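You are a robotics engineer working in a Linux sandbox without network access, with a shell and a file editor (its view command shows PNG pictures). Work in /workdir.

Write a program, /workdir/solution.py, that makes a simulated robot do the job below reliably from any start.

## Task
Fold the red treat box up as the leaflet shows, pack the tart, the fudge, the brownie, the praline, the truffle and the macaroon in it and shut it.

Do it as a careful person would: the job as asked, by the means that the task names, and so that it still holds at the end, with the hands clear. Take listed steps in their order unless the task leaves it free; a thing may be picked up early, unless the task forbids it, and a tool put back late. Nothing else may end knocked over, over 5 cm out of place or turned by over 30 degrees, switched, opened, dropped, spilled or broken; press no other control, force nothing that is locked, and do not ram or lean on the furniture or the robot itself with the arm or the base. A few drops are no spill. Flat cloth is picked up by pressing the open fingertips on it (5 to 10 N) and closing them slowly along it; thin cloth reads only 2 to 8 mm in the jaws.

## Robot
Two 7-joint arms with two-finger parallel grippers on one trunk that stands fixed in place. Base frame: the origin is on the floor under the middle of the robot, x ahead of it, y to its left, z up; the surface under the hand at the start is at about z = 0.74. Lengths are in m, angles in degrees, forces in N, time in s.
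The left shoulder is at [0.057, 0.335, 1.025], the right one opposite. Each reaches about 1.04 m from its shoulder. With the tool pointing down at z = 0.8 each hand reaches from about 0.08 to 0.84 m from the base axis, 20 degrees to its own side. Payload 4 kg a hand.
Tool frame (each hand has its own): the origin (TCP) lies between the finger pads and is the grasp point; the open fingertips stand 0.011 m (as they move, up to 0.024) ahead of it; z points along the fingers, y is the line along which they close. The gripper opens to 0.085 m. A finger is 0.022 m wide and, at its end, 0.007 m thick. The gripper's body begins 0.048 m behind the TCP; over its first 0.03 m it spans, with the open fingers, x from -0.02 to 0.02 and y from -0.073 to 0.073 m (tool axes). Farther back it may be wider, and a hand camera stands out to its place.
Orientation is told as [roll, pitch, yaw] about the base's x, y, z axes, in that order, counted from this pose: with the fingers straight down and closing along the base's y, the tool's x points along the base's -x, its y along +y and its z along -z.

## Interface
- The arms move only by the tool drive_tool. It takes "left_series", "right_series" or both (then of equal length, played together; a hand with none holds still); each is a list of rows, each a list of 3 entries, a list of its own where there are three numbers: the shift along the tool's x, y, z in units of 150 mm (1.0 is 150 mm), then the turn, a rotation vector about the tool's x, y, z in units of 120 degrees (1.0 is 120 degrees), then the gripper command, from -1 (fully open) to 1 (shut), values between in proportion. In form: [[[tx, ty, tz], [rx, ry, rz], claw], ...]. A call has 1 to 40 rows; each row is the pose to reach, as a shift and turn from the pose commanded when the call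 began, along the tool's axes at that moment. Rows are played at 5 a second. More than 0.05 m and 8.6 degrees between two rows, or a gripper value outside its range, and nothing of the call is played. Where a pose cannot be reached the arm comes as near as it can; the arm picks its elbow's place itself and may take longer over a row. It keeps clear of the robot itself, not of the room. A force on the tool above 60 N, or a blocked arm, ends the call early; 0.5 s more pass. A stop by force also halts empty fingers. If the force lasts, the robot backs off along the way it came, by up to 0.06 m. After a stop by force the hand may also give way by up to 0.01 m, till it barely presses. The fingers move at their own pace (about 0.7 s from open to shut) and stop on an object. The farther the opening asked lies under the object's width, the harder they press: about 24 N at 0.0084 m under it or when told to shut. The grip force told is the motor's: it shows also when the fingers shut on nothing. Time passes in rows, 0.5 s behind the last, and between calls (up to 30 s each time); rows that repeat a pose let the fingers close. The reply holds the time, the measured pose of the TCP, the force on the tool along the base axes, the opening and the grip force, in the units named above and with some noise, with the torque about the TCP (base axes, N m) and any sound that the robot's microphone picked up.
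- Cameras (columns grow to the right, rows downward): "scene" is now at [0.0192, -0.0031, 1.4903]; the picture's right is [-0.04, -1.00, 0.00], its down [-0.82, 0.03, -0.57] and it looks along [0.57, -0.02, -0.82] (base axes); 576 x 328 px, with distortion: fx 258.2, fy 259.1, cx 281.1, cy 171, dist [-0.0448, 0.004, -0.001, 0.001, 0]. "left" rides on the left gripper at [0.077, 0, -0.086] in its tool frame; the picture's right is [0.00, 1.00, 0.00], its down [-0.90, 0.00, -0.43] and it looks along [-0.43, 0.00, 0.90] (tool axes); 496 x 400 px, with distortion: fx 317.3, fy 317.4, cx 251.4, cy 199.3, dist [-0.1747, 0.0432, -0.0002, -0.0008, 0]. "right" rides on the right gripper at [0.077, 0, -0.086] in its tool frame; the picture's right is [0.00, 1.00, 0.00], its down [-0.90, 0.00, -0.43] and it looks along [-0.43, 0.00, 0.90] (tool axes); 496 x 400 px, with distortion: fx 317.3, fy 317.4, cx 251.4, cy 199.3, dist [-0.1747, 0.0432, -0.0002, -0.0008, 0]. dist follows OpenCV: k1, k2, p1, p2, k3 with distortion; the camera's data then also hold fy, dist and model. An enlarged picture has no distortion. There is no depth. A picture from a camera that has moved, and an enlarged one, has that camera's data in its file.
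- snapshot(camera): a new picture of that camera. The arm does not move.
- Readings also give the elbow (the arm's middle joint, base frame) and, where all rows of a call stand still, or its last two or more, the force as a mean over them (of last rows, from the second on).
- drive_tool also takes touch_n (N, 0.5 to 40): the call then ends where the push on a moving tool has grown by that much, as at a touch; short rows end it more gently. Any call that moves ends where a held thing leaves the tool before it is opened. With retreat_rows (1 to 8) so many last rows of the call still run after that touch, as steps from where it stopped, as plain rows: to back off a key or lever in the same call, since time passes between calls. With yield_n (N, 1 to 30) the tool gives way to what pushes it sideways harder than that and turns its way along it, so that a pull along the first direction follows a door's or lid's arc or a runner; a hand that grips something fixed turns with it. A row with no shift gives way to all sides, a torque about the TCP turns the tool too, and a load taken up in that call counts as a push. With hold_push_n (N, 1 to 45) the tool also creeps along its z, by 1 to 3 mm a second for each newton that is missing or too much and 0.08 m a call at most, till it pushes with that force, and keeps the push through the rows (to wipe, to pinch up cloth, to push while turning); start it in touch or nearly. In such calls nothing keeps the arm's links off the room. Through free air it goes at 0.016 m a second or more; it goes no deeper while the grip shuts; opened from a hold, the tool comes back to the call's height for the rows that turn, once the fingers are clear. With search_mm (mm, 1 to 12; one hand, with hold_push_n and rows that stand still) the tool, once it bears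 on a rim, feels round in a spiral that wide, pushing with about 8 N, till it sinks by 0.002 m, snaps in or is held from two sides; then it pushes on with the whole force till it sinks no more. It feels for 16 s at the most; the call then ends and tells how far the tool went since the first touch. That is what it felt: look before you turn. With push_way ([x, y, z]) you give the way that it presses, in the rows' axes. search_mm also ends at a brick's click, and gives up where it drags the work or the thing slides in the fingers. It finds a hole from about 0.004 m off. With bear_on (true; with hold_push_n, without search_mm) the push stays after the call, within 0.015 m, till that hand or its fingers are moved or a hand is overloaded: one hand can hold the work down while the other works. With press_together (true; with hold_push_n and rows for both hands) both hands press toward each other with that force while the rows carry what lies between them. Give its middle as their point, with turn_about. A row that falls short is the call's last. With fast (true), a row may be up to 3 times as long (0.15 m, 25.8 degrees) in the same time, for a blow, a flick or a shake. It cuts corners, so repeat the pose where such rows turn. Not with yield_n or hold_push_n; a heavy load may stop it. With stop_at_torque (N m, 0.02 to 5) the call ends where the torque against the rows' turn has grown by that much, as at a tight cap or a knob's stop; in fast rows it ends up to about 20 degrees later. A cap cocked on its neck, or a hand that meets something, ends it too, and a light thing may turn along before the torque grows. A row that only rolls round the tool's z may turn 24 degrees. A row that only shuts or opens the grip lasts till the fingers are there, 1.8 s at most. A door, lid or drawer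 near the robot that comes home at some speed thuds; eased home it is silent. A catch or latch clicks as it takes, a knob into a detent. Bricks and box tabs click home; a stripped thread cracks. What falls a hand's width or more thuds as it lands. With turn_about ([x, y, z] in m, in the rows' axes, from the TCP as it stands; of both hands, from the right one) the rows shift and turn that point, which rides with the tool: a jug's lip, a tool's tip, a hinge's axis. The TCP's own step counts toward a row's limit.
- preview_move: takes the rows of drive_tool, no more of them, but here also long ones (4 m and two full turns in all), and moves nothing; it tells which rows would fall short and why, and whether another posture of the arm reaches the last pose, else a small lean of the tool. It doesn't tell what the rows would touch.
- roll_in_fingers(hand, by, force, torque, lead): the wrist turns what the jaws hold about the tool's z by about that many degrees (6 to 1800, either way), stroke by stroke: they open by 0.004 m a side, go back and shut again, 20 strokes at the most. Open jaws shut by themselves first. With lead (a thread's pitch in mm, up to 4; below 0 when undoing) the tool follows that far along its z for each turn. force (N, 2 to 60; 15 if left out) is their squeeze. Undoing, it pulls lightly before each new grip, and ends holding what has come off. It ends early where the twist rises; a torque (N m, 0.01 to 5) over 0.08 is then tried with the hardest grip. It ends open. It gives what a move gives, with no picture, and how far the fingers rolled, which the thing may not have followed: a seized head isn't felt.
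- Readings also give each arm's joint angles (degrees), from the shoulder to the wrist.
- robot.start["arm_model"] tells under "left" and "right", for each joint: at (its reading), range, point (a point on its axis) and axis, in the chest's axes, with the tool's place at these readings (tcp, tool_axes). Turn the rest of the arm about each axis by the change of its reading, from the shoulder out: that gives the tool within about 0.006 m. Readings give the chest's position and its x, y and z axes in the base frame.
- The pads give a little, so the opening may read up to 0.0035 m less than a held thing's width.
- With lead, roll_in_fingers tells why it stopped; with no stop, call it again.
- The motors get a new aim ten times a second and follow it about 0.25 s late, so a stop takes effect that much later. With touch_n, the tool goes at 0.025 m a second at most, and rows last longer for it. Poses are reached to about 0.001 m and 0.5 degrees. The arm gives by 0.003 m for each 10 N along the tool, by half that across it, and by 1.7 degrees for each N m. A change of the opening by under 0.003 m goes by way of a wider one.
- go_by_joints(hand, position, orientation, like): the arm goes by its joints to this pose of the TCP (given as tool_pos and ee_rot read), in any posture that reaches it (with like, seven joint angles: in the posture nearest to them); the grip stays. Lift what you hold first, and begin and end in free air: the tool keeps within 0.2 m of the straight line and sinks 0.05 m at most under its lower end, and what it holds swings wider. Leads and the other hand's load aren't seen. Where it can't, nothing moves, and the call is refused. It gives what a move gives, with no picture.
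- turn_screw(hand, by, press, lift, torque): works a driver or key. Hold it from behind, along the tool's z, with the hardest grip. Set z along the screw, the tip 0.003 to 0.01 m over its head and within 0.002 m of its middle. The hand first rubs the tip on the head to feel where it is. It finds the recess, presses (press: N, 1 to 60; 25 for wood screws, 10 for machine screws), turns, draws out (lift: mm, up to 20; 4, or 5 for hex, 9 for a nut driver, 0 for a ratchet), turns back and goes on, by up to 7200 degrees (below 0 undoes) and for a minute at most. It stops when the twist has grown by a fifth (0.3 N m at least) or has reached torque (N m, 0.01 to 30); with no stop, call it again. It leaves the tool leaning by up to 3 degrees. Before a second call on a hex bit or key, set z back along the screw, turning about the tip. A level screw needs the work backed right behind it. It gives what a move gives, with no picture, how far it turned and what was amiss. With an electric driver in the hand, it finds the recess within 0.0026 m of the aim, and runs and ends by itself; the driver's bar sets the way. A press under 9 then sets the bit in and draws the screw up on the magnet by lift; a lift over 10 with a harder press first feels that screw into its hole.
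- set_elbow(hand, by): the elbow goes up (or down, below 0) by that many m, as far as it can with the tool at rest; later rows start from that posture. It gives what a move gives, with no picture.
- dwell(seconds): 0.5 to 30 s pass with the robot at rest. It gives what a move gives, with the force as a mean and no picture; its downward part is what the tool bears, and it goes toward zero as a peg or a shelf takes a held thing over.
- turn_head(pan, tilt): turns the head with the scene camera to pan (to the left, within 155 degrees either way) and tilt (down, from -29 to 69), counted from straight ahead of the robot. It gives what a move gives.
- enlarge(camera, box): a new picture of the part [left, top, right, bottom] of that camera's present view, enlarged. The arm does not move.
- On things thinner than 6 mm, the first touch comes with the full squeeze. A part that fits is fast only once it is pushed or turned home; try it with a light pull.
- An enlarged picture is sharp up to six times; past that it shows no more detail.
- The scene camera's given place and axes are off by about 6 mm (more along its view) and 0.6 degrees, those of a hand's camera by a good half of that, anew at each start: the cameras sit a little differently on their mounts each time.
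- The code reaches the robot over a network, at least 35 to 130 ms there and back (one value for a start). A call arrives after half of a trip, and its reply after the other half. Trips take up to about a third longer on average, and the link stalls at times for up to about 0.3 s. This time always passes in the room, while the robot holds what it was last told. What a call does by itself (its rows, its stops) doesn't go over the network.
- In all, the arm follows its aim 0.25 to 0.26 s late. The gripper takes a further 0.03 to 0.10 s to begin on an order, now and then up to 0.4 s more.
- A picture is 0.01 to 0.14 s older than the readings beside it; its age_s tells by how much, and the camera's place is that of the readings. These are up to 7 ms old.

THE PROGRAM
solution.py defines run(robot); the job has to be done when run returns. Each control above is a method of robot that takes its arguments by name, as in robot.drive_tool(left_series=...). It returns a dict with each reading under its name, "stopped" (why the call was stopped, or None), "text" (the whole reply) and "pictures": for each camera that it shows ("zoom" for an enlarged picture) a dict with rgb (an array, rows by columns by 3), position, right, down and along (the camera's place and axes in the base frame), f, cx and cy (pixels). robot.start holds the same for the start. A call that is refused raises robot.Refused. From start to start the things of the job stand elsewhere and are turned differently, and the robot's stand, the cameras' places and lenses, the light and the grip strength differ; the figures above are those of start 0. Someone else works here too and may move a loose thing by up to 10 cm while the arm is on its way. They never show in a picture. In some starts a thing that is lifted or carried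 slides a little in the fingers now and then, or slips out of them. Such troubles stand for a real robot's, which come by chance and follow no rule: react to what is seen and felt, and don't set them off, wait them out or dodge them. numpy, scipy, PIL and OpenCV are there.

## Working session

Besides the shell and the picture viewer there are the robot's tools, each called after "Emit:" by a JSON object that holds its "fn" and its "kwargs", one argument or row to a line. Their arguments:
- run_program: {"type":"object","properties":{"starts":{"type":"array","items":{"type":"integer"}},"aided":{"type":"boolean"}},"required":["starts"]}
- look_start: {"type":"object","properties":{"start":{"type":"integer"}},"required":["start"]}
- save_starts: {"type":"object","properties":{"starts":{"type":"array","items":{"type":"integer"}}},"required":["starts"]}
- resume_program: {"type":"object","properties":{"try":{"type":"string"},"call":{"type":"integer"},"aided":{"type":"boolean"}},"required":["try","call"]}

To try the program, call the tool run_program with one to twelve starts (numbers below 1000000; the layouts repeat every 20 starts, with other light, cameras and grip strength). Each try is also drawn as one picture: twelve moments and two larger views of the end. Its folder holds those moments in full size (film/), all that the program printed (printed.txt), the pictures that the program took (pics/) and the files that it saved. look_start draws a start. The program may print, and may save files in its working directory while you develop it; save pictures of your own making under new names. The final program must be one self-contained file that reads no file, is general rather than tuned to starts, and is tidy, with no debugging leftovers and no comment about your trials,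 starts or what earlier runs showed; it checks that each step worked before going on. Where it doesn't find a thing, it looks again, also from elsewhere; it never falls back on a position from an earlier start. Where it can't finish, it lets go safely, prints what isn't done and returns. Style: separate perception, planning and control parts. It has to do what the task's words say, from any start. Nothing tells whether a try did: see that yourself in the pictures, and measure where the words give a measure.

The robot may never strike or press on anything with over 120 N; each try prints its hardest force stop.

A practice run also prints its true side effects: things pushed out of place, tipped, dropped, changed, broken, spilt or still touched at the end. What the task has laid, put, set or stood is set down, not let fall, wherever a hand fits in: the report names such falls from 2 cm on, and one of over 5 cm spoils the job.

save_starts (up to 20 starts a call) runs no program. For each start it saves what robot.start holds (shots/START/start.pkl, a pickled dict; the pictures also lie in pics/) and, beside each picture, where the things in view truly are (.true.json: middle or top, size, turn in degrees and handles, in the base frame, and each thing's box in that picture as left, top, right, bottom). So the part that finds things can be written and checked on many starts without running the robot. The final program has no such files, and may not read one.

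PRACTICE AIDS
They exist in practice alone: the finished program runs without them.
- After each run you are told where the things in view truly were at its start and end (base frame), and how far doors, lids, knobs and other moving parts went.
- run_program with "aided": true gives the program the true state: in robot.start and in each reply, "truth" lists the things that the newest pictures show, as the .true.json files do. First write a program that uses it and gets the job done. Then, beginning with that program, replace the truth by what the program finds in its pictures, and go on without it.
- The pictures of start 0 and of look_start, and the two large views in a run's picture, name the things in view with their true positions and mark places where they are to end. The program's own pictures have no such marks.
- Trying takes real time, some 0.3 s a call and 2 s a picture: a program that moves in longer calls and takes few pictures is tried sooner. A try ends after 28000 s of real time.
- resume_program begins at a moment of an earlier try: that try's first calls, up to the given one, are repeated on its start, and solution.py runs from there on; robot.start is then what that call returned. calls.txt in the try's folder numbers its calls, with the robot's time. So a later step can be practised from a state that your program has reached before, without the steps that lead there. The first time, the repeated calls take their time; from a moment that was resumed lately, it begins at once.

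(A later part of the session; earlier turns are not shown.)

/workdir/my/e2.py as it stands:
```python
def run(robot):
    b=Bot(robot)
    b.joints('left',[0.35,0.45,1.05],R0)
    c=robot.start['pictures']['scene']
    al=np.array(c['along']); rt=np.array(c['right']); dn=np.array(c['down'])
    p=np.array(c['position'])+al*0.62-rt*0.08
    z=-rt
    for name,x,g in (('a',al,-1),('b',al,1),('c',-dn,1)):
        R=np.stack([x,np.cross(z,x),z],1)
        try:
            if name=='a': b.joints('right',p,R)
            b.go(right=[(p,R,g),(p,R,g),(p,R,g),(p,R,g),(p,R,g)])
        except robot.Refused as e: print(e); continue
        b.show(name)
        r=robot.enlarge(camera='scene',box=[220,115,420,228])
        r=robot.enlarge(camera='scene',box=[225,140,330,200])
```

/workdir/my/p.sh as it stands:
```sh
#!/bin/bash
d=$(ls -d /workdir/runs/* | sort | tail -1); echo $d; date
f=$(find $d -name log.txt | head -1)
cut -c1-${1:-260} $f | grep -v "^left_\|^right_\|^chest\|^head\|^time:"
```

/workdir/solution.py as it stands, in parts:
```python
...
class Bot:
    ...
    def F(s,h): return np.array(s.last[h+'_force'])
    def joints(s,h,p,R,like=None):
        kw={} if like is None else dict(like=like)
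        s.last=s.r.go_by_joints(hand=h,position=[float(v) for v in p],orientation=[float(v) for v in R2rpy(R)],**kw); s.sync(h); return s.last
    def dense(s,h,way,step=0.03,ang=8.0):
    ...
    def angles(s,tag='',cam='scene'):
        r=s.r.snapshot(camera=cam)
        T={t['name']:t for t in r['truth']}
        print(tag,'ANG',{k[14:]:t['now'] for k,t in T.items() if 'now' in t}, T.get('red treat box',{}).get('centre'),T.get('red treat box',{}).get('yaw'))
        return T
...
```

```bash
cd /workdir
cat > my/ctl.py <<'E'
import numpy as np
from scipy.spatial.transform import Rotation

UP = np.array([0.0, 0.0, 1.0])
TOOL_DOWN = np.diag([-1.0, 1.0, -1.0])
MAX_OPENING = 0.085
SHOULDER = {"left": np.array([0.057, 0.335, 1.025]), "right": np.array([0.057, -0.335, 1.025])}
_log = open('log.txt', 'w')
def print(*a):
    _log.write(' '.join(str(np.round(x,4).tolist() if isinstance(x,np.ndarray) else x) for x in a) + '\n'); _log.flush()


def vec(*v):
    return np.array(v, float)


def unit(v):
    return np.asarray(v, float) / np.linalg.norm(v)


def turn(axis, degrees):
    return Rotation.from_rotvec(unit(axis) * np.radians(degrees)).as_matrix()


def cosd(a):
    return np.cos(np.radians(a))


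def sind(a):
    return np.sin(np.radians(a))


def tip_reach(opening):
    """How far the fingertips stand ahead of the TCP."""
    return float(np.interp(opening, [0, 0.02, 0.04, 0.06, 0.075, 0.085], [0.024, 0.0236, 0.0222, 0.0188, 0.0148, 0.011]))


class Failure(Exception):
    pass


class Pose:
    """A hand's pose, told by the point midway between its fingertips."""

    def __init__(self, tip, axes, opening=0.0):
        self.tip, self.axes, self.opening = np.asarray(tip, float), axes, opening

    @property
    def tcp(self):
        return self.tip - self.axes[:, 2] * tip_reach(self.opening)

    def moved(self, shift):
        return Pose(self.tip + shift, self.axes, self.opening)

    def opened(self, opening):
        return Pose(self.tip, self.axes, opening)


class Hands:
    def __init__(self, robot):
        self.robot, self.reply = robot, robot.start
        self.aim = {}
        for hand in SHOULDER:
            w = self.width(hand)
            self.aim[hand] = self.measured(hand, 0.0 if w < 0.012 else min(w, MAX_OPENING))

    def width(self, hand):
        return self.reply[hand + "_gripper_width"]

    def force(self, hand):
        return np.array(self.reply[hand + "_force"])

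    def measured(self, hand, opening=None):
        opening = self.aim[hand].opening if opening is None else opening
        axes = Rotation.from_euler("xyz", self.reply[hand + "_ee_rot"], degrees=True).as_matrix() @ TOOL_DOWN
        return Pose(np.array(self.reply[hand + "_tool_pos"]) + axes[:, 2] * tip_reach(opening), axes, opening)

    def _steps(self, hand, way, step):
        a, out = self.aim[hand], []
        for b in way:
            spin = Rotation.from_matrix(a.axes.T @ b.axes).as_rotvec()
            length = max(np.linalg.norm(b.tip - a.tip), np.linalg.norm(b.tcp - a.tcp))
            pure_roll = length < 1e-4 and np.hypot(spin[0], spin[1]) < 1e-4
            n = max(1, int(np.ceil(max(length / step, np.degrees(np.linalg.norm(spin)) / (22 if pure_roll else 8.3)) - 1e-9)))
            for t in np.arange(1, n + 1) / n:
                out.append(Pose(a.tip + (b.tip - a.tip) * t, a.axes @ Rotation.from_rotvec(spin * t).as_matrix(),
                                a.opening + (b.opening - a.opening) * t))
            a = b
        return out

    def _rows(self, hand, poses):
        a = self.aim[hand]
        return [[(a.axes.T @ (p.tcp - a.tcp) / 0.15).tolist(),
                 (np.degrees(Rotation.from_matrix(a.axes.T @ p.axes).as_rotvec()) / 120).tolist(),
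                 float(np.clip(1 - 2 * p.opening / MAX_OPENING, -1, 1))] for p in poses]

    def move(self, step=0.045, push=None, **options):
        ways = {h: self._steps(h, options.pop(h), step) for h in SHOULDER if h in options}
        count = max(map(len, ways.values()))
        ways = {h: w + w[-1:] * (count - len(w)) for h, w in ways.items()}
        if push is not None:
            options.update(hold_push_n=float(np.linalg.norm(push)),
                           push_way=(self.aim[next(iter(ways))].axes.T @ unit(push)).tolist())
        for i in range(0, count, 40):
            part = {h: w[i:i + 40] for h, w in ways.items()}
            self.reply = self.robot.drive_tool(**{h + "_series": self._rows(h, w) for h, w in part.items()}, **options)
            stopped = self.reply["stopped"]
            extra = [l for l in self.reply['text'].split('\n') if not l.startswith(('time', 'left', 'right', 'chest', 'head', 'stopped in row'))]
            if extra: print('NOTE', extra)
            for h, w in part.items():
                self.aim[h] = w[-1]
                if stopped or push is not None:
                    self.aim[h] = self.measured(h)
            if stopped:
                if "touch_n" not in options:
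                    raise Failure(stopped)
                return True
            for h in part:
                if np.linalg.norm(self.measured(h).tip - self.aim[h].tip) > 0.015:
                    print(self.reply['text'])
                    raise Failure("the %s hand fell short" % h)
        return False


class Frame:
    """The box's place: origin under the middle of its floor, y towards its front wall."""

    def __init__(self, origin, yaw):
        self.origin, self.yaw, self.axes = np.asarray(origin, float), yaw, turn(UP, yaw)

    def point(self, p):
        return self.origin + self.axes @ np.asarray(p, float)

    def way(self, d):
        return self.axes @ np.asarray(d, float)

    def local(self, p):
        return (np.asarray(p, float) - self.origin) @ self.axes

    def tool(self, yaw, lean=(0, 0)):
        """Tool axes: fingers down, turned by yaw, the wrist leaning by so many degrees towards the box's x and y."""
        tilt = Rotation.from_rotvec(np.radians([-lean[1], lean[0], 0])).as_matrix()
        return self.axes @ tilt @ turn(UP, yaw) @ TOOL_DOWN

    def pose(self, p, yaw, lean=(0, 0), opening=0.0):
        return Pose(self.point(p), self.tool(yaw, lean), opening)
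E
cat > my/steps.py <<'E'
CARD = 0.003
HALF_FINGER = 0.011
def T_of(r): return {t['name'].replace('red treat box ','').replace('red treat ',''):t for t in r['truth']}
SH={'right side':'rs','left side':'ls','right front ear':'rfe','left front ear':'lfe','right back ear':'rbe','left back ear':'lbe','front wall':'fw','wall top':'wt','inner wall':'iw','back wall':'bw','lid':'lid','right lid wing':'rw','left lid wing':'lw','lid flap':'flap'}
class Job:
    def __init__(self, robot):
        self.robot, self.hands = robot, Hands(robot)
        self.locate()

    def locate(self, r=None):
        T = T_of(r or self.hands.reply)
        b = T['box']; yaw = (b['yaw']) % 360 - 180
        self.box = Frame([b['centre'][0], b['centre'][1], 0.74], yaw)
        self.box = Frame(self.box.point([0, -0.0015, 0]), yaw)

    def sh(self, tag, r=None):
        r = r or self.hands.reply; T = T_of(r); H = self.hands
        s = ' '.join(f"{SH[k]}={t['now']:.0f}" for k, t in sorted(T.items()) if 'now' in t and abs(t['now']) > 1)
        b = T.get('box', {})
        f = lambda v, k=1: ','.join(f'{x*k:.0f}' for x in v)
        print(f"{tag} t{H.reply['time']:.0f} L({f(self.box.local(H.measured('left').tip),1000)})F({f(H.force('left')@self.box.axes)})w{H.width('left')*1000:.0f} R({f(self.box.local(H.measured('right').tip),1000)})F({f(H.force('right')@self.box.axes)})w{H.width('right')*1000:.0f} | {s} | box({f(self.box.local(b['centre'])+[0,-0.0015,0],1000) if b else ''}) {b.get('yaw')} {b.get('tilt')}")

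    def look(self, tag, at=(0, 0, 0), size=0.36):
        c = self.robot.start['pictures'].get('scene') if False else None
        if not hasattr(self, 'cam'): self.cam = self.robot.snapshot(camera='scene')['pictures']['scene']
        c = self.cam; d = self.box.point(at) - c['position']; z = d @ c['along']
        u, v = c['cx'] + c['f'] * (d @ c['right']) / z, c['cy'] + c['f'] * (d @ c['down']) / z
        w = c['f'] * size / z / 2; h = w * 0.57
        r = self.robot.enlarge(camera='scene', box=[int(u - w * 1.3), int(v - h * 1.3), int(u + w * 1.3), int(min(327, v + h * 1.3))])
        self.sh('LOOK ' + tag, r)

    def lift_clear(self, hand, z=0.09):
        a = self.hands.aim[hand]
        return a.moved(UP * max(0, self.box.origin[2] + z - a.tip[2]))

    def hold(self, hand, spot, yaw, lean, force=32):
        H = self.hands
        low = CARD + 0.004 + 0.011 * sind(np.hypot(*lean))
        H.move(**{hand: [self.lift_clear(hand), self.box.pose([*spot, 0.09], yaw, lean), self.box.pose([*spot, low], yaw, lean)]})
        H.move(**{hand: [H.aim[hand]] * 4}, push=-UP * force, bear_on=True)
        self.sh('hold')

    def pry(self, hand, hinge, out, length, yaw, push=12, top=42):
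        """Raise a flat panel by the friction of a fingertip pressed against its edge."""
        H, box = self.hands, self.box
        hinge, out = vec(*hinge, 0), vec(*out, 0)
        start = hinge + out * (length + HALF_FINGER + 0.007)
        H.move(**{hand: [self.lift_clear(hand), box.pose(start + UP * 0.09, yaw), box.pose(start + UP * 0.006, yaw)]})
        H.move(**{hand: [H.aim[hand].moved(-UP * 0.012)]}, touch_n=2.0)
        H.move(**{hand: [H.aim[hand].moved(UP * 0.0003)] * 4}, push=-box.way(out) * push)
        self.sh('press')
        a = H.aim[hand]
        arc = [a.moved(box.way(out * length * (cosd(t) - 1) + UP * length * sind(t))) for t in np.linspace(0, top, 8)[1:]]
        H.move(**{hand: arc}, push=-box.way(out * cosd(top / 3) + UP * sind(top / 3)) * push)
        self.sh('arc')
        self.locate()

    def crease(self, hand, hinge, out, length, yaw, last, first=19):
        H, box = self.hands, self.box
        hinge, out = vec(*hinge, CARD / 2), vec(*out, 0)
        clear = length + HALF_FINGER + 0.004
        a = box.local(H.aim[hand].tip)
        back = a + out * (clear - (a - hinge) @ out)
        way = [box.pose(back, yaw), box.pose(hinge + out * clear + UP * 0.012, yaw), box.pose(hinge + out * clear + UP * 0.002, yaw)]
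        H.move(**{hand: way}); self.sh('under')
        way = []
        for t in np.linspace(first, last, 10):
            r = length - 0.013
            x, z = (length * cosd(t), max(0.002, length * sind(t) - 0.013)) if t < 90 else (r * cosd(t), r * sind(t))
            way.append(box.pose(hinge + out * (x + HALF_FINGER + CARD / 2 * sind(t)) + UP * (z - CARD / 2 * min(0, cosd(t))), yaw))
        H.move(**{hand: way}); self.sh('over')
        H.move(**{hand: way[-2:-5:-1] + [box.pose(hinge + out * 0.035 + UP * 0.05, yaw), box.pose(hinge + out * 0.04 + UP * 0.075, yaw)]}); self.sh('back')
        self.locate()

    def ear(self, hand, sx, sy, yaw, lean=(0, 0), last=165):
        H, box = self.hands, self.box
        def at(t, z=0.022, r=0.040):
            p = vec(sx * (0.100 - r * sind(t)), sy * (0.094 + r * cosd(t)), z)
            return box.pose(p + 0.013 * vec(sx * cosd(t), sy * sind(t), 0), yaw, lean)
        H.move(**{hand: [self.lift_clear(hand), at(-30, 0.09), at(-30)]}); 
        for a, b in ((-30, 60), (60, 120), (120, last)):
            H.move(**{hand: [at(t) for t in np.linspace(a, b, 5)[1:]]}); self.sh(f'ear {b}')
        H.move(**{hand: [at(t) for t in (140, 110, 80, 50)] + [at(50, 0.09)]}); self.sh('ear back')
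        self.locate()
E
cat > my/r1.py <<'E'
def run(robot):
    J = Job(robot); H = J.hands
    H.move(**{h: [Pose(H.aim[h].tip, turn(UP, a) @ H.aim[h].axes, 0.085) for a in (90, 180)] for h in ('left', 'right')})
    J.hold('left', (0, 0.06), 180, (-10, 22))
    for sx in (-1, 1):
        J.pry('right', (sx * 0.0915, 0.0), (sx, 0), 0.0545, 180)
        J.crease('right', (sx * 0.0915, -0.05), (sx, 0), 0.0545, 180, 137)
    J.look('sides')
    for sx in (1, -1):
        J.ear('right', sx, -1, 180)
    J.look('back ears')
E
cat > my/mk.sh <<'E'
#!/bin/bash
cat /workdir/my/ctl.py /workdir/my/steps.py "$@" > /workdir/solution.py; python3 -m py_compile /workdir/solution.py
E
cat > my/v.py <<'E'
import sys,glob
from PIL import Image
d=sorted(glob.glob('/workdir/runs/*'))[-1]
fs=sorted(f for f in glob.glob(d+'/pics/*.png') if not f.split('/')[-1].startswith('000'))
if len(sys.argv)>1 and sys.argv[1]=='z': fs=[f for f in fs if 'scene' not in f]; sys.argv.pop(1)
if len(sys.argv)>1: fs=[fs[int(i)] for i in sys.argv[1:]]
ims=[Image.open(f) for f in fs]; n=len(ims); c=min(n,3 if n>4 else 2)
w=max(i.size[0] for i in ims); h=max(i.size[1] for i in ims)
W=Image.new('RGB',(w*c,h*((n+c-1)//c)))
for i,im in enumerate(ims): W.paste(im,((i%c)*w,(i//c)*h))
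W.save('/workdir/my/m1.png'); print([f.split('/')[-1] for f in fs])
E
my/mk.sh my/r1.py
```

```text
(no output)
```

Emit:
{"fn": "run_program", "kwargs": {
  "starts": [17],
  "aided": true
}}

```text
start 17: the program crashed; ended at 6 s after 2 calls; force stops 0; side effects: none; picture: runs/012_start17/film.png
truly, at the start (base frame, m): red treat box middle [0.527, -0.206, 0.741], turned -180.0 degrees; tart middle [0.404, 0.087, 0.749], turned 153.0 degrees; red treat box inside top [0.527, -0.208, 0.743], turned -180.0 degrees; fudge middle [0.56, 0.177, 0.749], turned -145.0 degrees; brownie middle [0.401, 0.225, 0.749], turned -163.0 degrees; praline middle [0.539, 0.277, 0.748], turned 130.0 degrees; truffle middle [0.619, 0.058, 0.753], turned -115.0 degrees; macaroon middle [0.625, 0.31, 0.752], turned 7.0 degrees; red treat box front wall middle [0.527, -0.082, 0.741], turned to -0.0 degrees (shut 90.0, open 0.0); red treat box wall top middle [0.527, -0.051, 0.741], turned to -0.0 degrees (shut 90.0, open 0.0); red treat box right side middle [0.408, -0.207, 0.741], turned to 0.0 degrees (shut 90.0, open 0.0); red treat box right front ear middle [0.408, -0.084, 0.741], turned to -0.0 degrees (shut 90.0, open 0.0); red treat box left side middle [0.647, -0.206, 0.741], turned to 0.0 degrees (shut 90.0, open 0.0); red treat box inner wall middle [0.526, -0.021, 0.741], turned to -0.0 degrees (shut 90.0, open 0.0); red treat box left front ear middle [0.646, -0.083, 0.741], turned to -0.0 degrees (shut 90.0, open 0.0); red treat box back wall middle [0.528, -0.331, 0.741], turned to -0.0 degrees (shut 90.0, open 0.0)
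truly, at the end (base frame, m): red treat box middle [0.527, -0.206, 0.741], turned -180.0 degrees; tart middle [0.404, 0.087, 0.749], turned 153.0 degrees; red treat box inside top [0.527, -0.208, 0.743], turned -180.0 degrees; fudge middle [0.56, 0.177, 0.749], turned -145.0 degrees; brownie middle [0.401, 0.225, 0.749], turned -163.0 degrees; praline middle [0.539, 0.277, 0.748], turned 130.0 degrees; truffle middle [0.619, 0.058, 0.753], turned -115.0 degrees; macaroon middle [0.625, 0.31, 0.752], turned 7.0 degrees; red treat box right front ear middle [0.408, -0.084, 0.741], turned to -0.0 degrees (shut 90.0, open 0.0); red treat box right side middle [0.408, -0.207, 0.741], turned to 0.0 degrees (shut 90.0, open 0.0); red treat box front wall middle [0.527, -0.082, 0.741], turned to -0.0 degrees (shut 90.0, open 0.0); red treat box wall top middle [0.527, -0.051, 0.741], turned to -0.0 degrees (shut 90.0, open 0.0); red treat box inner wall middle [0.526, -0.021, 0.741], turned to -0.0 degrees (shut 90.0, open 0.0); red treat box right back ear middle [0.409, -0.33, 0.741], turned to 0.0 degrees (shut 90.0, open 0.0); red treat box back wall middle [0.528, -0.331, 0.741], turned to -0.0 degrees (shut 90.0, open 0.0); red treat box left front ear middle [0.646, -0.083, 0.741], turned to -0.0 degrees (shut 90.0, open 0.0)
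truly, parts that move: red treat box front wall turns from 90 (shut) to 0 (open) degrees: -0 at the start, -0 to -0 on the way, -0 at the end; red treat box wall top turns from 90 (shut) to 0 (open) degrees: -0 at the start, -0 to -0 on the way, -0 at the end; red treat box right side turns from 90 (shut) to 0 (open) degrees: 0 at the start, 0 to 0 on the way, 0 at the end; red treat box right front ear turns from 90 (shut) to 0 (open) degrees: -0 at the start, -0 to -0 on the way, -0 at the end; red treat box left side turns from 90 (shut) to 0 (open) degrees: 0 at the start, 0 to 0 on the way, 0 at the end; red treat box inner wall turns from 90 (shut) to 0 (open) degrees: -0 at the start, -0 to -0 on the way, -0 at the end; red treat box left front ear turns from 90 (shut) to 0 (open) degrees: -0 at the start, -0 to -0 on the way, -0 at the end; red treat box back wall turns from 90 (shut) to 0 (open) degrees: -0 at the start, -0 to -0 on the way, -0 at the end
Traceback (most recent call last):
  File "solution.py", line 234, in run
    J.hold('left', (0, 0.06), 180, (-10, 22))
    ~~~~~~^^^^^^^^^^^^^^^^^^^^^^^^^^^^^^^^^^^
  File "solution.py", line 185, in hold
    H.move(**{hand: [self.lift_clear(hand), self.box.pose([*spot, 0.09], yaw, lean), self.box.pose([*spot, low], yaw, lean)]})
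    ~~~~~~^^^^^^^^^^^^^^^^^^^^^^^^^^^^^^^^^^^^^^^^^^^^^^^^^^^^^^^^^^^^^^^^^^^^^^^^^^^^^^^^^^^^^^^^^^^^^^^^^^^^^^^^^^^^^^^^^^^^
  File "solution.py", line 121, in move
    raise Failure("the %s hand fell short" % h)
<run_path>.Failure: the left hand fell short
```

```bash
cd /workdir; my/p.sh; python3 my/v.py z
```

```text
/workdir/runs/012_start17
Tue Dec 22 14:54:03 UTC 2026
left joints allow a turn about the tool's z of: [140.0, -210.0]Traceback (most recent call last):
  File "/workdir/my/v.py", line 8, in <module>
    w=max(i.size[0] for i in ims); h=max(i.size[1] for i in ims)
ValueError: max() iterable argument is empty
```

```bash
cd /workdir; cat $(find runs/012_start17 -name log.txt)
```

```text
time: 6.3
left_tool_pos: [0.3979, -0.1326, 0.7738]
left_ee_rot: [22.3, 9.6, 163.9]
left_force: [-0.3, 0.1, -0.1]
left_wrist_torque: [-0.01, 0.04, -0.01]
left_gripper_width: 0.0
left_grip_force: 17.2
left_joint angles: [72.3, 51.6, 42.0, 103.5, -82.6, 45.4, 38.1]
left_elbow: [0.1645, 0.0167, 1.2796]
right_tool_pos: [0.5171, -0.1599, 0.9947]
right_ee_rot: [-0.2, -0.2, 70.6]
right_force: [-0.1, 1.1, -0.4]
right_wrist_torque: [0.02, 0.01, -0.04]
right_gripper_width: 0.0853
right_grip_force: 0.0
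right_joint angles: [-12.1, 73.0, -116.0, 80.2, 76.1, 117.4, 175.2]
right_elbow: [0.4481, -0.4271, 1.1557]
left joints allow a turn about the tool's z of: [140.0, -210.0]
chest position: [0.0, 0.0001, 1.0247]
chest axes: [[1.0, 0.0, 0.0], [0.0, 1.0, 0.0], [0.0, 0.0, 1.0]]
head pan, tilt: [4.9, 55.5]
```

```bash
cd /workdir
sed -i "s/turn(UP, a) @ H.aim\[h\].axes, 0.085)/turn(UP, a if h == 'left' else -a) @ H.aim[h].axes, 0.085)/" my/r1.py
sed -i "s/^    J.hold('left', (0, 0.06)/    H.move(right=[J.box.pose([-0.165, 0, 0.12], 180)], left=[J.box.pose([0, 0.1, 0.12], 180, (-10, 22))])\n&/" my/r1.py; my/mk.sh my/r1.py
```

```text
(no output)
```

Emit:
{"fn": "run_program", "kwargs": {
  "starts": [17],
  "aided": true
}}

```text
start 17: the program ran to its end; ended at 54 s after 31 calls; force stops 0; side effects: treats is still touched; picture: runs/013_start17/film.png
truly, at the start (base frame, m): red treat box middle [0.527, -0.206, 0.741], turned -180.0 degrees; tart middle [0.404, 0.087, 0.749], turned 153.0 degrees; red treat box inside top [0.527, -0.208, 0.743], turned -180.0 degrees; fudge middle [0.56, 0.177, 0.749], turned -145.0 degrees; brownie middle [0.401, 0.225, 0.749], turned -163.0 degrees; praline middle [0.539, 0.277, 0.748], turned 130.0 degrees; truffle middle [0.619, 0.058, 0.753], turned -115.0 degrees; macaroon middle [0.625, 0.31, 0.752], turned 7.0 degrees; red treat box front wall middle [0.527, -0.082, 0.741], turned to -0.0 degrees (shut 90.0, open 0.0); red treat box wall top middle [0.527, -0.051, 0.741], turned to -0.0 degrees (shut 90.0, open 0.0); red treat box right side middle [0.408, -0.207, 0.741], turned to 0.0 degrees (shut 90.0, open 0.0); red treat box right front ear middle [0.408, -0.084, 0.741], turned to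 -0.0 degrees (shut 90.0, open 0.0); red treat box left side middle [0.647, -0.206, 0.741], turned to 0.0 degrees (shut 90.0, open 0.0); red treat box inner wall middle [0.526, -0.021, 0.741], turned to -0.0 degrees (shut 90.0, open 0.0); red treat box left front ear middle [0.646, -0.083, 0.741], turned to -0.0 degrees (shut 90.0, open 0.0); red treat box back wall middle [0.528, -0.331, 0.741], turned to -0.0 degrees (shut 90.0, open 0.0)
truly, at the end (base frame, m): red treat box middle [0.532, -0.21, 0.741], turned -180.0 degrees; tart middle [0.404, 0.087, 0.749], turned 153.0 degrees; red treat box inside top [0.532, -0.211, 0.743], turned -180.0 degrees; fudge middle [0.56, 0.177, 0.749], turned -145.0 degrees; brownie middle [0.401, 0.225, 0.749], turned -163.0 degrees; praline middle [0.539, 0.277, 0.748], turned 130.0 degrees; truffle middle [0.619, 0.058, 0.753], turned -115.0 degrees; macaroon middle [0.625, 0.31, 0.752], turned 7.0 degrees; red treat box front wall middle [0.532, -0.085, 0.742], turned to 0.1 degrees (shut 90.0, open 0.0); red treat box wall top middle [0.532, -0.055, 0.742], turned to -0.0 degrees (shut 90.0, open 0.0); red treat box right back ear middle [0.414, -0.333, 0.742], turned to 0.0 degrees (shut 90.0, open 0.0); red treat box inner wall middle [0.532, -0.024, 0.742], turned to -0.0 degrees (shut 90.0, open 0.0); red treat box left front ear middle [0.641, -0.087, 0.762], turned to 0.0 degrees (shut 90.0, open 0.0); red treat box right front ear middle [0.413, -0.088, 0.742], turned to 0.0 degrees (shut 90.0, open 0.0); red treat box left side middle [0.642, -0.209, 0.763], turned to 49.6 degrees (shut 90.0, open 0.0); red treat box right side middle [0.413, -0.21, 0.741], turned to 0.0 degrees (shut 90.0, open 0.0)
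truly, parts that move: red treat box front wall turns from 90 (shut) to 0 (open) degrees: -0 at the start, -0 to 0.2 on the way, 0.1 at the end; red treat box wall top turns from 90 (shut) to 0 (open) degrees: -0 at the start, -0 to -0 on the way, -0 at the end; red treat box right side turns from 90 (shut) to 0 (open) degrees: 0 at the start, 0 to 0 on the way, 0 at the end; red treat box right front ear turns from 90 (shut) to 0 (open) degrees: -0 at the start, -0 to -0 on the way, 0 at the end; red treat box left side turns from 90 (shut) to 0 (open) degrees: 0 at the start, 0 to 130.6 on the way, 49.6 at the end; red treat box inner wall turns from 90 (shut) to 0 (open) degrees: -0 at the start, -0 to -0 on the way, -0 at the end; red treat box left front ear turns from 90 (shut) to 0 (open) degrees: -0 at the start, -0 to -0 on the way, 0 at the end; red treat box back wall turns from 90 (shut) to 0 (open) degrees: -0 at the start, -0 to -0 on the way, 0 at the end
```

```bash
cd /workdir; my/p.sh; python3 my/v.py z
```

```text
/workdir/runs/013_start17
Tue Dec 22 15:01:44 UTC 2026
hold t11 L(1,60,5)F(-7,6,25)w0 R(-166,0,120)F(-0,-1,0)w0 |  | box(1,-1,1) -180.0 0
press t16 L(3,59,5)F(-5,6,30)w0 R(-153,-1,0)F(-8,-0,2)w0 |  | box(4,-2,1) -179.0 0
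arc t18 L(6,58,5)F(-1,5,29)w0 R(-120,1,34)F(-0,1,0)w0 |  | box(7,-2,1) -179.0 0
under t19 L(-0,60,5)F(-3,6,32)w0 R(-161,-50,3)F(-0,0,0)w0 |  | box(0,0,1) -179.0 0
over t22 L(-0,60,5)F(-3,5,33)w0 R(-73,-51,30)F(-1,-0,-0)w0 |  | box(0,0,1) -179.0 0
back t23 L(-0,60,5)F(-1,5,31)w0 R(-131,-50,77)F(-0,-0,-1)w0 |  | box(0,0,1) -179.0 0
press t29 L(-1,60,5)F(-3,5,31)w0 R(156,-1,3)F(12,-1,-1)w0 | ls=3 | box(-1,-1,1) -179.0 0
arc t31 L(-1,60,5)F(-3,4,32)w0 R(134,-1,37)F(1,0,0)w0 | ls=9 | box(-1,-1,1) -180.0 0
under t32 L(-1,61,5)F(-3,5,32)w0 R(161,-50,4)F(-0,0,1)w0 | ls=9 | box(0,0,1) -180.0 0
over t35 L(-1,60,5)F(-2,4,31)w0 R(76,-50,34)F(3,-1,4)w0 | ls=131 | box(-1,0,1) -180.0 0
back t36 L(-1,60,5)F(-3,4,31)w0 R(131,-50,75)F(1,1,-1)w0 | ls=65 | box(-1,0,1) -180.0 0
LOOK sides t36 L(-0,60,5)F(-3,4,31)w0 R(132,-50,75)F(1,1,-1)w0 | ls=65 | box(0,0,1) -180.0 0
ear 60 t40 L(-0,60,5)F(-3,3,31)w0 R(72,-125,23)F(0,-1,-0)w0 | lbe=56 ls=90 | box(0,-1,1) -180.0 0
ear 120 t41 L(-0,60,5)F(-2,4,31)w0 R(59,-85,21)F(-1,-1,1)w0 | lbe=120 ls=69 | box(0,-1,1) -180.0 0
ear 165 t43 L(-0,60,5)F(-3,4,32)w0 R(76,-60,21)F(-0,-1,-1)w0 | lbe=161 ls=58 | box(0,-1,1) -180.0 0
ear back t46 L(-0,60,5)F(-3,4,31)w0 R(77,-128,89)F(-1,0,-0)w0 | lbe=75 ls=50 | box(0,-1,1) -180.0 0
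ear 60 t50 L(-0,61,5)F(-3,3,31)w0 R(-72,-126,20)F(0,0,-0)w0 |  | box(0,0,1) -180.0 0
ear 120 t51 L(0,61,5)F(-3,3,31)w0 R(-60,-86,21)F(1,0,0)w0 |  | box(0,0,1) -180.0 0
ear 165 t52 L(0,61,5)F(-2,4,31)w0 R(-78,-59,21)F(0,-0,-0)w0 |  | box(0,0,1) -180.0 0
ear back t54 L(0,61,5)F(-2,3,31)w0 R(-78,-130,89)F(-1,-0,0)w0 | ls=50 | box(0,0,1) -180.0 0
LOOK back ears t54 L(0,61,5)F(-2,3,31)w0 R(-78,-130,89)F(-1,-0,0)w0 | ls=50 | box(0,0,1) -180.0 0
['026_zoom.png', '039_zoom.png']
```

```bash
cd /workdir; python3 - <<'E'
s=open('my/steps.py').read()
a=s.index("    def pry("); b=s.index("    def ear(")
s=s[:a]+'''    def pry(self, hand, hinge, out, length, yaw, push=16, top=40):
        """Raise a flat panel by the friction of a fingertip pressed against its edge."""
        H, box = self.hands, self.box
        hinge, out = vec(*hinge, 0), vec(*out, 0)
        start = hinge + out * (length + HALF_FINGER + 0.006)
        H.move(**{hand: [self.lift_clear(hand), box.pose(start + UP * 0.09, yaw), box.pose(start + UP * 0.005, yaw)]})
        H.move(**{hand: [H.aim[hand].moved(-UP * 0.011)]}, touch_n=2.0)
        table = H.aim[hand].tip[2]
        H.move(**{hand: [H.aim[hand].moved(-UP * d) for d in (0.0005, 0.001, 0.0015, 0.002, 0.0025, 0.003, 0.003)]}, push=-box.way(out) * push)
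        self.sh(f'press {1000*(H.aim[hand].tip[2]-table):.1f}')
        a = H.aim[hand]
        slack = UP * max(0.0, H.force(hand)[2]) * 0.0003
        arc = [a.moved(slack + box.way(out * length * (cosd(t) - 1) + UP * length * sind(t))) for t in np.linspace(0, top, 7)]
        H.move(**{hand: arc}, push=-box.way(out * cosd(top / 3) + UP * sind(top / 3)) * push)
        self.sh('arc')
        self.locate()

    def fold_point(self, hinge, out, length, t):
        r = length - 0.013
        x, z = (length * cosd(t), max(0.001, length * sind(t) - 0.013)) if t < 90 else (r * cosd(t), r * sind(t))
        return hinge + out * (x + HALF_FINGER + CARD / 2 * sind(t)) + UP * (z - CARD / 2 * min(0, cosd(t)))

    def crease(self, hand, hinge, out, length, yaw, last, first=15, probe=(), dwell=0):
        H, box = self.hands, self.box
        hinge, out = vec(*hinge, CARD / 2), vec(*out, 0)
        clear = length + HALF_FINGER + 0.004
        a = box.local(H.aim[hand].tip)
        back = a + out * (clear - (a - hinge) @ out) - UP * 0.018
        way = [box.pose(back, yaw), box.pose(hinge + out * clear + UP * 0.012, yaw), box.pose(hinge + out * clear + UP * 0.001, yaw)]
        H.move(**{hand: way}); self.sh('under')
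        way = [box.pose(self.fold_point(hinge, out, length, t), yaw) for t in np.linspace(first, last, 10)]
        H.move(**{hand: way}); self.sh('over')
        for t in probe:
            H.move(**{hand: [box.pose(self.fold_point(hinge, out, length, t), yaw)] * 3}); self.sh(f'over {t}')
            if np.linalg.norm(H.force(hand)) > 28: break
        if dwell: H.reply = self.robot.dwell(seconds=dwell); self.sh('dwell')
        H.move(**{hand: way[-1:-5:-1] + [box.pose(hinge + out * 0.035 + UP * 0.05, yaw), box.pose(hinge + out * 0.04 + UP * 0.075, yaw)]}); self.sh('back')
        self.locate()

'''+s[b:]
s=s.replace("force=32","force=42").replace("[H.aim[hand]] * 4}, push=-UP","[H.aim[hand]] * 5}, push=-UP")
open('my/steps.py','w').write(s)
E
cat > my/r1.py <<'E'
def run(robot):
    J = Job(robot); H = J.hands
    H.move(**{h: [Pose(H.aim[h].tip, turn(UP, a if h == 'left' else -a) @ H.aim[h].axes, 0.085) for a in (90, 180)] for h in ('left', 'right')})
    H.move(right=[J.box.pose([-0.165, 0, 0.12], 180)], left=[J.box.pose([0, 0.1, 0.12], 180, (-10, 22))])
    J.hold('left', (0, 0.06), 180, (-10, 22))
    for sx in (-1, 1):
        J.pry('right', (sx * 0.0915, 0.0), (sx, 0), 0.0545, 180)
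        J.crease('right', (sx * 0.0915, -0.04), (sx, 0), 0.0545, 180, 137, probe=(145,153,161,169,177,185) if sx<0 else (), dwell=8 if sx>0 else 0)
    J.look('sides')
E
my/mk.sh my/r1.py
```

```text
(no output)
```

Emit:
{"fn": "run_program", "kwargs": {
  "starts": [17],
  "aided": true
}}

```text
start 17: the program ran to its end; ended at 54 s after 27 calls; force stops 0; side effects: treats is still touched; picture: runs/014_start17/film.png
truly, at the start (base frame, m): red treat box middle [0.527, -0.206, 0.741], turned -180.0 degrees; tart middle [0.404, 0.087, 0.749], turned 153.0 degrees; red treat box inside top [0.527, -0.208, 0.743], turned -180.0 degrees; fudge middle [0.56, 0.177, 0.749], turned -145.0 degrees; brownie middle [0.401, 0.225, 0.749], turned -163.0 degrees; praline middle [0.539, 0.277, 0.748], turned 130.0 degrees; truffle middle [0.619, 0.058, 0.753], turned -115.0 degrees; macaroon middle [0.625, 0.31, 0.752], turned 7.0 degrees; red treat box front wall middle [0.527, -0.082, 0.741], turned to -0.0 degrees (shut 90.0, open 0.0); red treat box wall top middle [0.527, -0.051, 0.741], turned to -0.0 degrees (shut 90.0, open 0.0); red treat box right side middle [0.408, -0.207, 0.741], turned to 0.0 degrees (shut 90.0, open 0.0); red treat box right front ear middle [0.408, -0.084, 0.741], turned to -0.0 degrees (shut 90.0, open 0.0); red treat box left side middle [0.647, -0.206, 0.741], turned to 0.0 degrees (shut 90.0, open 0.0); red treat box inner wall middle [0.526, -0.021, 0.741], turned to -0.0 degrees (shut 90.0, open 0.0); red treat box left front ear middle [0.646, -0.083, 0.741], turned to -0.0 degrees (shut 90.0, open 0.0); red treat box back wall middle [0.528, -0.331, 0.741], turned to -0.0 degrees (shut 90.0,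 open 0.0)
truly, at the end (base frame, m): red treat box middle [0.532, -0.212, 0.741], turned 180.0 degrees; tart middle [0.404, 0.087, 0.749], turned 153.0 degrees; red treat box inside top [0.532, -0.213, 0.743], turned 180.0 degrees; fudge middle [0.56, 0.177, 0.749], turned -145.0 degrees; brownie middle [0.401, 0.225, 0.749], turned -163.0 degrees; praline middle [0.539, 0.277, 0.748], turned 130.0 degrees; truffle middle [0.619, 0.058, 0.753], turned -115.0 degrees; macaroon middle [0.625, 0.31, 0.752], turned 7.0 degrees; red treat box front wall middle [0.533, -0.087, 0.742], turned to 0.1 degrees (shut 90.0, open 0.0); red treat box left side middle [0.628, -0.212, 0.769], turned to 81.8 degrees (shut 90.0, open 0.0); red treat box wall top middle [0.533, -0.056, 0.742], turned to -0.0 degrees (shut 90.0, open 0.0); red treat box left back ear middle [0.627, -0.335, 0.769], turned to -0.7 degrees (shut 90.0, open 0.0); red treat box left front ear middle [0.629, -0.09, 0.769], turned to -0.7 degrees (shut 90.0, open 0.0); red treat box inner wall middle [0.534, -0.026, 0.742], turned to -0.0 degrees (shut 90.0, open 0.0); red treat box right front ear middle [0.414, -0.088, 0.742], turned to 0.0 degrees (shut 90.0, open 0.0); red treat box right side middle [0.413, -0.211, 0.742], turned to 1.8 degrees (shut 90.0, open 0.0)
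truly, parts that move: red treat box front wall turns from 90 (shut) to 0 (open) degrees: -0 at the start, -0 to 0.1 on the way, 0.1 at the end; red treat box wall top turns from 90 (shut) to 0 (open) degrees: -0 at the start, -0 to -0 on the way, -0 at the end; red treat box right side turns from 90 (shut) to 0 (open) degrees: 0 at the start, 0 to 1.8 on the way, 1.8 at the end; red treat box right front ear turns from 90 (shut) to 0 (open) degrees: -0 at the start, -0 to -0 on the way, 0 at the end; red treat box left side turns from 90 (shut) to 0 (open) degrees: 0 at the start, 0 to 138.6 on the way, 81.8 at the end; red treat box inner wall turns from 90 (shut) to 0 (open) degrees: -0 at the start, -0 to -0 on the way, -0 at the end; red treat box left front ear turns from 90 (shut) to 0 (open) degrees: -0 at the start, -8 to -0 on the way, -0.7 at the end; red treat box back wall turns from 90 (shut) to 0 (open) degrees: -0 at the start, -0 to 0.1 on the way, 0 at the end
```

```bash
cd /workdir; my/p.sh; python3 my/v.py z
```

```text
/workdir/runs/014_start17
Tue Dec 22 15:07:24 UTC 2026
hold t11 L(1,60,5)F(-9,9,34)w0 R(-166,0,120)F(-0,-1,0)w0 |  | box(1,-1,1) -180.0 0
press 0.3 t17 L(3,58,5)F(-8,9,40)w0 R(-154,-1,0)F(-15,-0,14)w0 |  | box(4,-2,1) -180.0 0
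arc t19 L(7,57,5)F(-2,6,39)w0 R(-123,0,35)F(-0,1,0)w0 |  | box(9,-3,1) -179.0 0
under t20 L(-1,60,5)F(-2,6,39)w0 R(-161,-39,2)F(-1,-0,0)w0 |  | box(0,0,1) -179.0 0
over t23 L(-0,60,5)F(-3,6,41)w0 R(-73,-40,30)F(-1,-0,-0)w0 | rs=2 | box(0,0,1) -179.0 0
over 145 t24 L(-0,60,5)F(-2,6,40)w0 R(-69,-40,26)F(-0,-0,-1)w0 | rs=2 | box(0,0,1) -179.0 0
over 153 t25 L(-0,60,5)F(-3,7,39)w0 R(-66,-40,21)F(1,-0,1)w0 | rs=2 | box(0,0,1) -179.0 0
over 161 t26 L(-0,60,5)F(-3,6,41)w0 R(-64,-40,16)F(-1,-0,0)w0 | rs=2 | box(0,0,1) -179.0 0
over 169 t27 L(-0,60,5)F(-3,7,40)w0 R(-62,-40,11)F(0,-0,0)w0 | rs=2 | box(0,0,1) -179.0 0
over 177 t29 L(-0,60,5)F(-3,6,41)w0 R(-60,-40,5)F(-0,1,-0)w0 | rs=2 | box(0,0,1) -179.0 0
over 185 t30 L(-0,60,5)F(-3,7,39)w0 R(-61,-40,3)F(-0,0,7)w0 | rs=2 | box(0,0,1) -179.0 0
back t32 L(-0,60,5)F(-2,7,40)w0 R(-131,-40,77)F(-1,-0,-1)w0 | rs=2 | box(0,0,1) -179.0 0
press 1.2 t38 L(-1,59,5)F(-3,6,40)w0 R(156,-2,1)F(15,-1,0)w0 | rs=2 | box(-1,-1,1) -179.0 0
arc t40 L(-1,59,5)F(-3,6,40)w0 R(142,-3,38)F(11,-3,4)w0 | ls=42 rs=2 | box(-2,-1,1) -180.0 0
under t41 L(-1,59,5)F(-3,5,40)w0 R(154,-38,0)F(2,-1,3)w0 | ls=15 rs=2 | box(-1,-1,1) 180.0 0
over t43 L(-1,59,5)F(-3,5,41)w0 R(71,-38,30)F(9,-1,3)w0 | lbe=-4 lfe=-4 ls=137 | box(-1,-1,1) 180.0 0
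dwell t52 L(-1,59,5)F(-4,6,40)w0 R(70,-38,30)F(7,-1,3)w0 | lbe=-8 lfe=-8 ls=139 | box(-2,-1,1) 180.0 0
back t54 L(-1,59,5)F(-2,4,40)w0 R(124,-38,71)F(0,-0,-0)w0 | ls=82 rs=2 | box(-2,-2,1) 180.0 0
LOOK sides t54 L(1,61,5)F(-2,4,40)w0 R(126,-36,71)F(0,-0,-0)w0 | ls=82 rs=2 | box(0,0,1) 180.0 0
['035_zoom.png']
```

```bash
cd /workdir
python3 - <<'E'
s=open('my/steps.py').read()
s=s.replace('''    def pry(self''','''    def brace(self, hand, side, force=42):
        """Lean the holding hand's force towards `side` (N, box axes)."""
        H = self.hands
        miss = (self.box.way([*side, 0]) + H.force(hand)) * [1, 1, 0]
        H.move(**{hand: [H.aim[hand].moved(miss * 0.0006)] * 2}, push=-UP * force, bear_on=True)
        self.sh('brace')

    def pry(self''')
s=s.replace("for d in (0.0005, 0.001, 0.0015, 0.002, 0.0025, 0.003, 0.003)","for d in (0.0005, 0.001, 0.001, 0.001, 0.001, 0.001)")
s=s.replace("push=16","push=15")
s=s.replace("""        for a, b in ((-30, 60), (60, 120), (120, last)):
            H.move(**{hand: [at(t) for t in np.linspace(a, b, 5)[1:]]}); self.sh(f'ear {b}')
""","""        H.move(**{hand: [at(t) for t in np.linspace(-30, last, 11)[1:]] + [at(last)] * (dwell * 5)}); self.sh(f'ear')
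""").replace("last=165):","last=165, dwell=0):")
open('my/steps.py','w').write(s)
E
cat > my/r1.py <<'E'
def run(robot):
    J = Job(robot); H = J.hands
    H.move(**{h: [Pose(H.aim[h].tip, turn(UP, a if h == 'left' else -a) @ H.aim[h].axes, 0.085) for a in (90, 180)] for h in ('left', 'right')})
    H.move(right=[J.box.pose([-0.165, 0, 0.12], 180)], left=[J.box.pose([0, 0.1, 0.12], 180, (-10, 22))])
    J.hold('left', (0, 0.06), 180, (-10, 22))
    for sx in (-1, 1):
        J.brace('left', (6 * sx, 0))
        J.pry('right', (sx * 0.0915, 0.0), (sx, 0), 0.0545, 180)
        J.crease('right', (sx * 0.0915, -0.04), (sx, 0), 0.0545, 180, 137, dwell=22 if sx<0 else 8)
    J.look('sides')
    for sx in (1, -1):
        J.ear('right', sx, -1, 180, dwell=0 if sx>0 else 3)
    J.look('back ears')
E
my/mk.sh my/r1.py
```

```text
(no output)
```

Emit:
{"fn": "run_program", "kwargs": {
  "starts": [17],
  "aided": true
}}

```text
start 17: the program crashed; ended at 20 s after 10 calls; force stops 1, the hardest at 60 N; side effects: treats is still touched; picture: runs/015_start17/film.png
truly, at the start (base frame, m): red treat box middle [0.527, -0.206, 0.741], turned -180.0 degrees; tart middle [0.404, 0.087, 0.749], turned 153.0 degrees; red treat box inside top [0.527, -0.208, 0.743], turned -180.0 degrees; fudge middle [0.56, 0.177, 0.749], turned -145.0 degrees; brownie middle [0.401, 0.225, 0.749], turned -163.0 degrees; praline middle [0.539, 0.277, 0.748], turned 130.0 degrees; truffle middle [0.619, 0.058, 0.753], turned -115.0 degrees; macaroon middle [0.625, 0.31, 0.752], turned 7.0 degrees; red treat box front wall middle [0.527, -0.082, 0.741], turned to -0.0 degrees (shut 90.0, open 0.0); red treat box wall top middle [0.527, -0.051, 0.741], turned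 to -0.0 degrees (shut 90.0, open 0.0); red treat box right side middle [0.408, -0.207, 0.741], turned to 0.0 degrees (shut 90.0, open 0.0); red treat box right front ear middle [0.408, -0.084, 0.741], turned to -0.0 degrees (shut 90.0, open 0.0); red treat box left side middle [0.647, -0.206, 0.741], turned to 0.0 degrees (shut 90.0, open 0.0); red treat box inner wall middle [0.526, -0.021, 0.741], turned to -0.0 degrees (shut 90.0, open 0.0); red treat box left front ear middle [0.646, -0.083, 0.741], turned to -0.0 degrees (shut 90.0, open 0.0); red treat box back wall middle [0.528, -0.331, 0.741], turned to -0.0 degrees (shut 90.0, open 0.0)
truly, at the end (base frame, m): red treat box middle [0.532, -0.207, 0.741], turned -178.0 degrees; tart middle [0.404, 0.087, 0.749], turned 153.0 degrees; red treat box inside top [0.532, -0.209, 0.743], turned -178.0 degrees; fudge middle [0.56, 0.177, 0.749], turned -145.0 degrees; brownie middle [0.401, 0.225, 0.749], turned -163.0 degrees; praline middle [0.539, 0.277, 0.748], turned 130.0 degrees; truffle middle [0.619, 0.058, 0.753], turned -115.0 degrees; macaroon middle [0.625, 0.31, 0.752], turned 7.0 degrees; red treat box right side middle [0.413, -0.211, 0.748], turned to 13.9 degrees (shut 90.0, open 0.0); red treat box front wall middle [0.528, -0.083, 0.742], turned to 0.1 degrees (shut 90.0, open 0.0); red treat box wall top middle [0.527, -0.052, 0.742], turned to -0.0 degrees (shut 90.0, open 0.0); red treat box inner wall middle [0.526, -0.022, 0.742], turned to -0.0 degrees (shut 90.0, open 0.0); red treat box right front ear middle [0.41, -0.089, 0.748], turned to 0.0 degrees (shut 90.0, open 0.0); red treat box right back ear middle [0.418, -0.334, 0.748], turned to 0.0 degrees (shut 90.0, open 0.0);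 red treat box left front ear middle [0.647, -0.081, 0.742], turned to 0.1 degrees (shut 90.0, open 0.0); red treat box left side middle [0.651, -0.203, 0.742], turned to 0.2 degrees (shut 90.0, open 0.0)
truly, parts that move: red treat box front wall turns from 90 (shut) to 0 (open) degrees: -0 at the start, -0 to 0.1 on the way, 0.1 at the end; red treat box wall top turns from 90 (shut) to 0 (open) degrees: -0 at the start, -0 to -0 on the way, -0 at the end; red treat box right side turns from 90 (shut) to 0 (open) degrees: 0 at the start, 0 to 39.3 on the way, 13.9 at the end; red treat box right front ear turns from 90 (shut) to 0 (open) degrees: -0 at the start, -0 to -0 on the way, 0 at the end; red treat box left side turns from 90 (shut) to 0 (open) degrees: 0 at the start, 0 to 0.2 on the way, 0.2 at the end; red treat box inner wall turns from 90 (shut) to 0 (open) degrees: -0 at the start, -0 to -0 on the way, -0 at the end; red treat box left front ear turns from 90 (shut) to 0 (open) degrees: -0 at the start, -0 to 0.1 on the way, 0.1 at the end; red treat box back wall turns from 90 (shut) to 0 (open) degrees: -0 at the start, -0 to -0 on the way, 0 at the end
Traceback (most recent call last):
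  File "solution.py", line 252, in run
    J.crease('right', (sx * 0.0915, -0.04), (sx, 0), 0.0545, 180, 137, dwell=22 if sx<0 else 8)
    ~~~~~~~~^^^^^^^^^^^^^^^^^^^^^^^^^^^^^^^^^^^^^^^^^^^^^^^^^^^^^^^^^^^^^^^^^^^^^^^^^^^^^^^^^^^
  File "solution.py", line 225, in crease
    H.move(**{hand: way}); self.sh('under')
    ~~~~~~^^^^^^^^^^^^^^^
  File "solution.py", line 116, in move
    raise Failure(stopped)
<run_path>.Failure: stopped in row 3 (left hand): the force on the tool passed its limit at 60 N (the readings are from after the stop); the commanded pose is now the measured one
```

```bash
cd /workdir; my/p.sh; python3 my/v.py z
```

```text
/workdir/runs/015_start17
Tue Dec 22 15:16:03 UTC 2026
hold t11 L(1,60,5)F(-9,9,34)w0 R(-166,0,120)F(-0,-1,0)w0 |  | box(1,-1,1) -180.0 0
brace t12 L(1,60,5)F(3,-1,35)w0 R(-166,0,120)F(-0,0,1)w0 |  | box(1,-1,1) -180.0 0
press 0.2 t17 L(1,60,5)F(2,-0,40)w0 R(-156,1,0)F(-15,1,7)w0 |  | box(1,-1,1) -180.0 0
arc t19 L(2,60,5)F(2,1,41)w0 R(-143,-0,35)F(-13,-1,5)w0 | rs=39 | box(2,-1,1) -179.0 0
NOTE ['stops so far: 1, the hardest at 60 N']Traceback (most recent call last):
  File "/workdir/my/v.py", line 8, in <module>
    w=max(i.size[0] for i in ims); h=max(i.size[1] for i in ims)
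ValueError: max() iterable argument is empty
```

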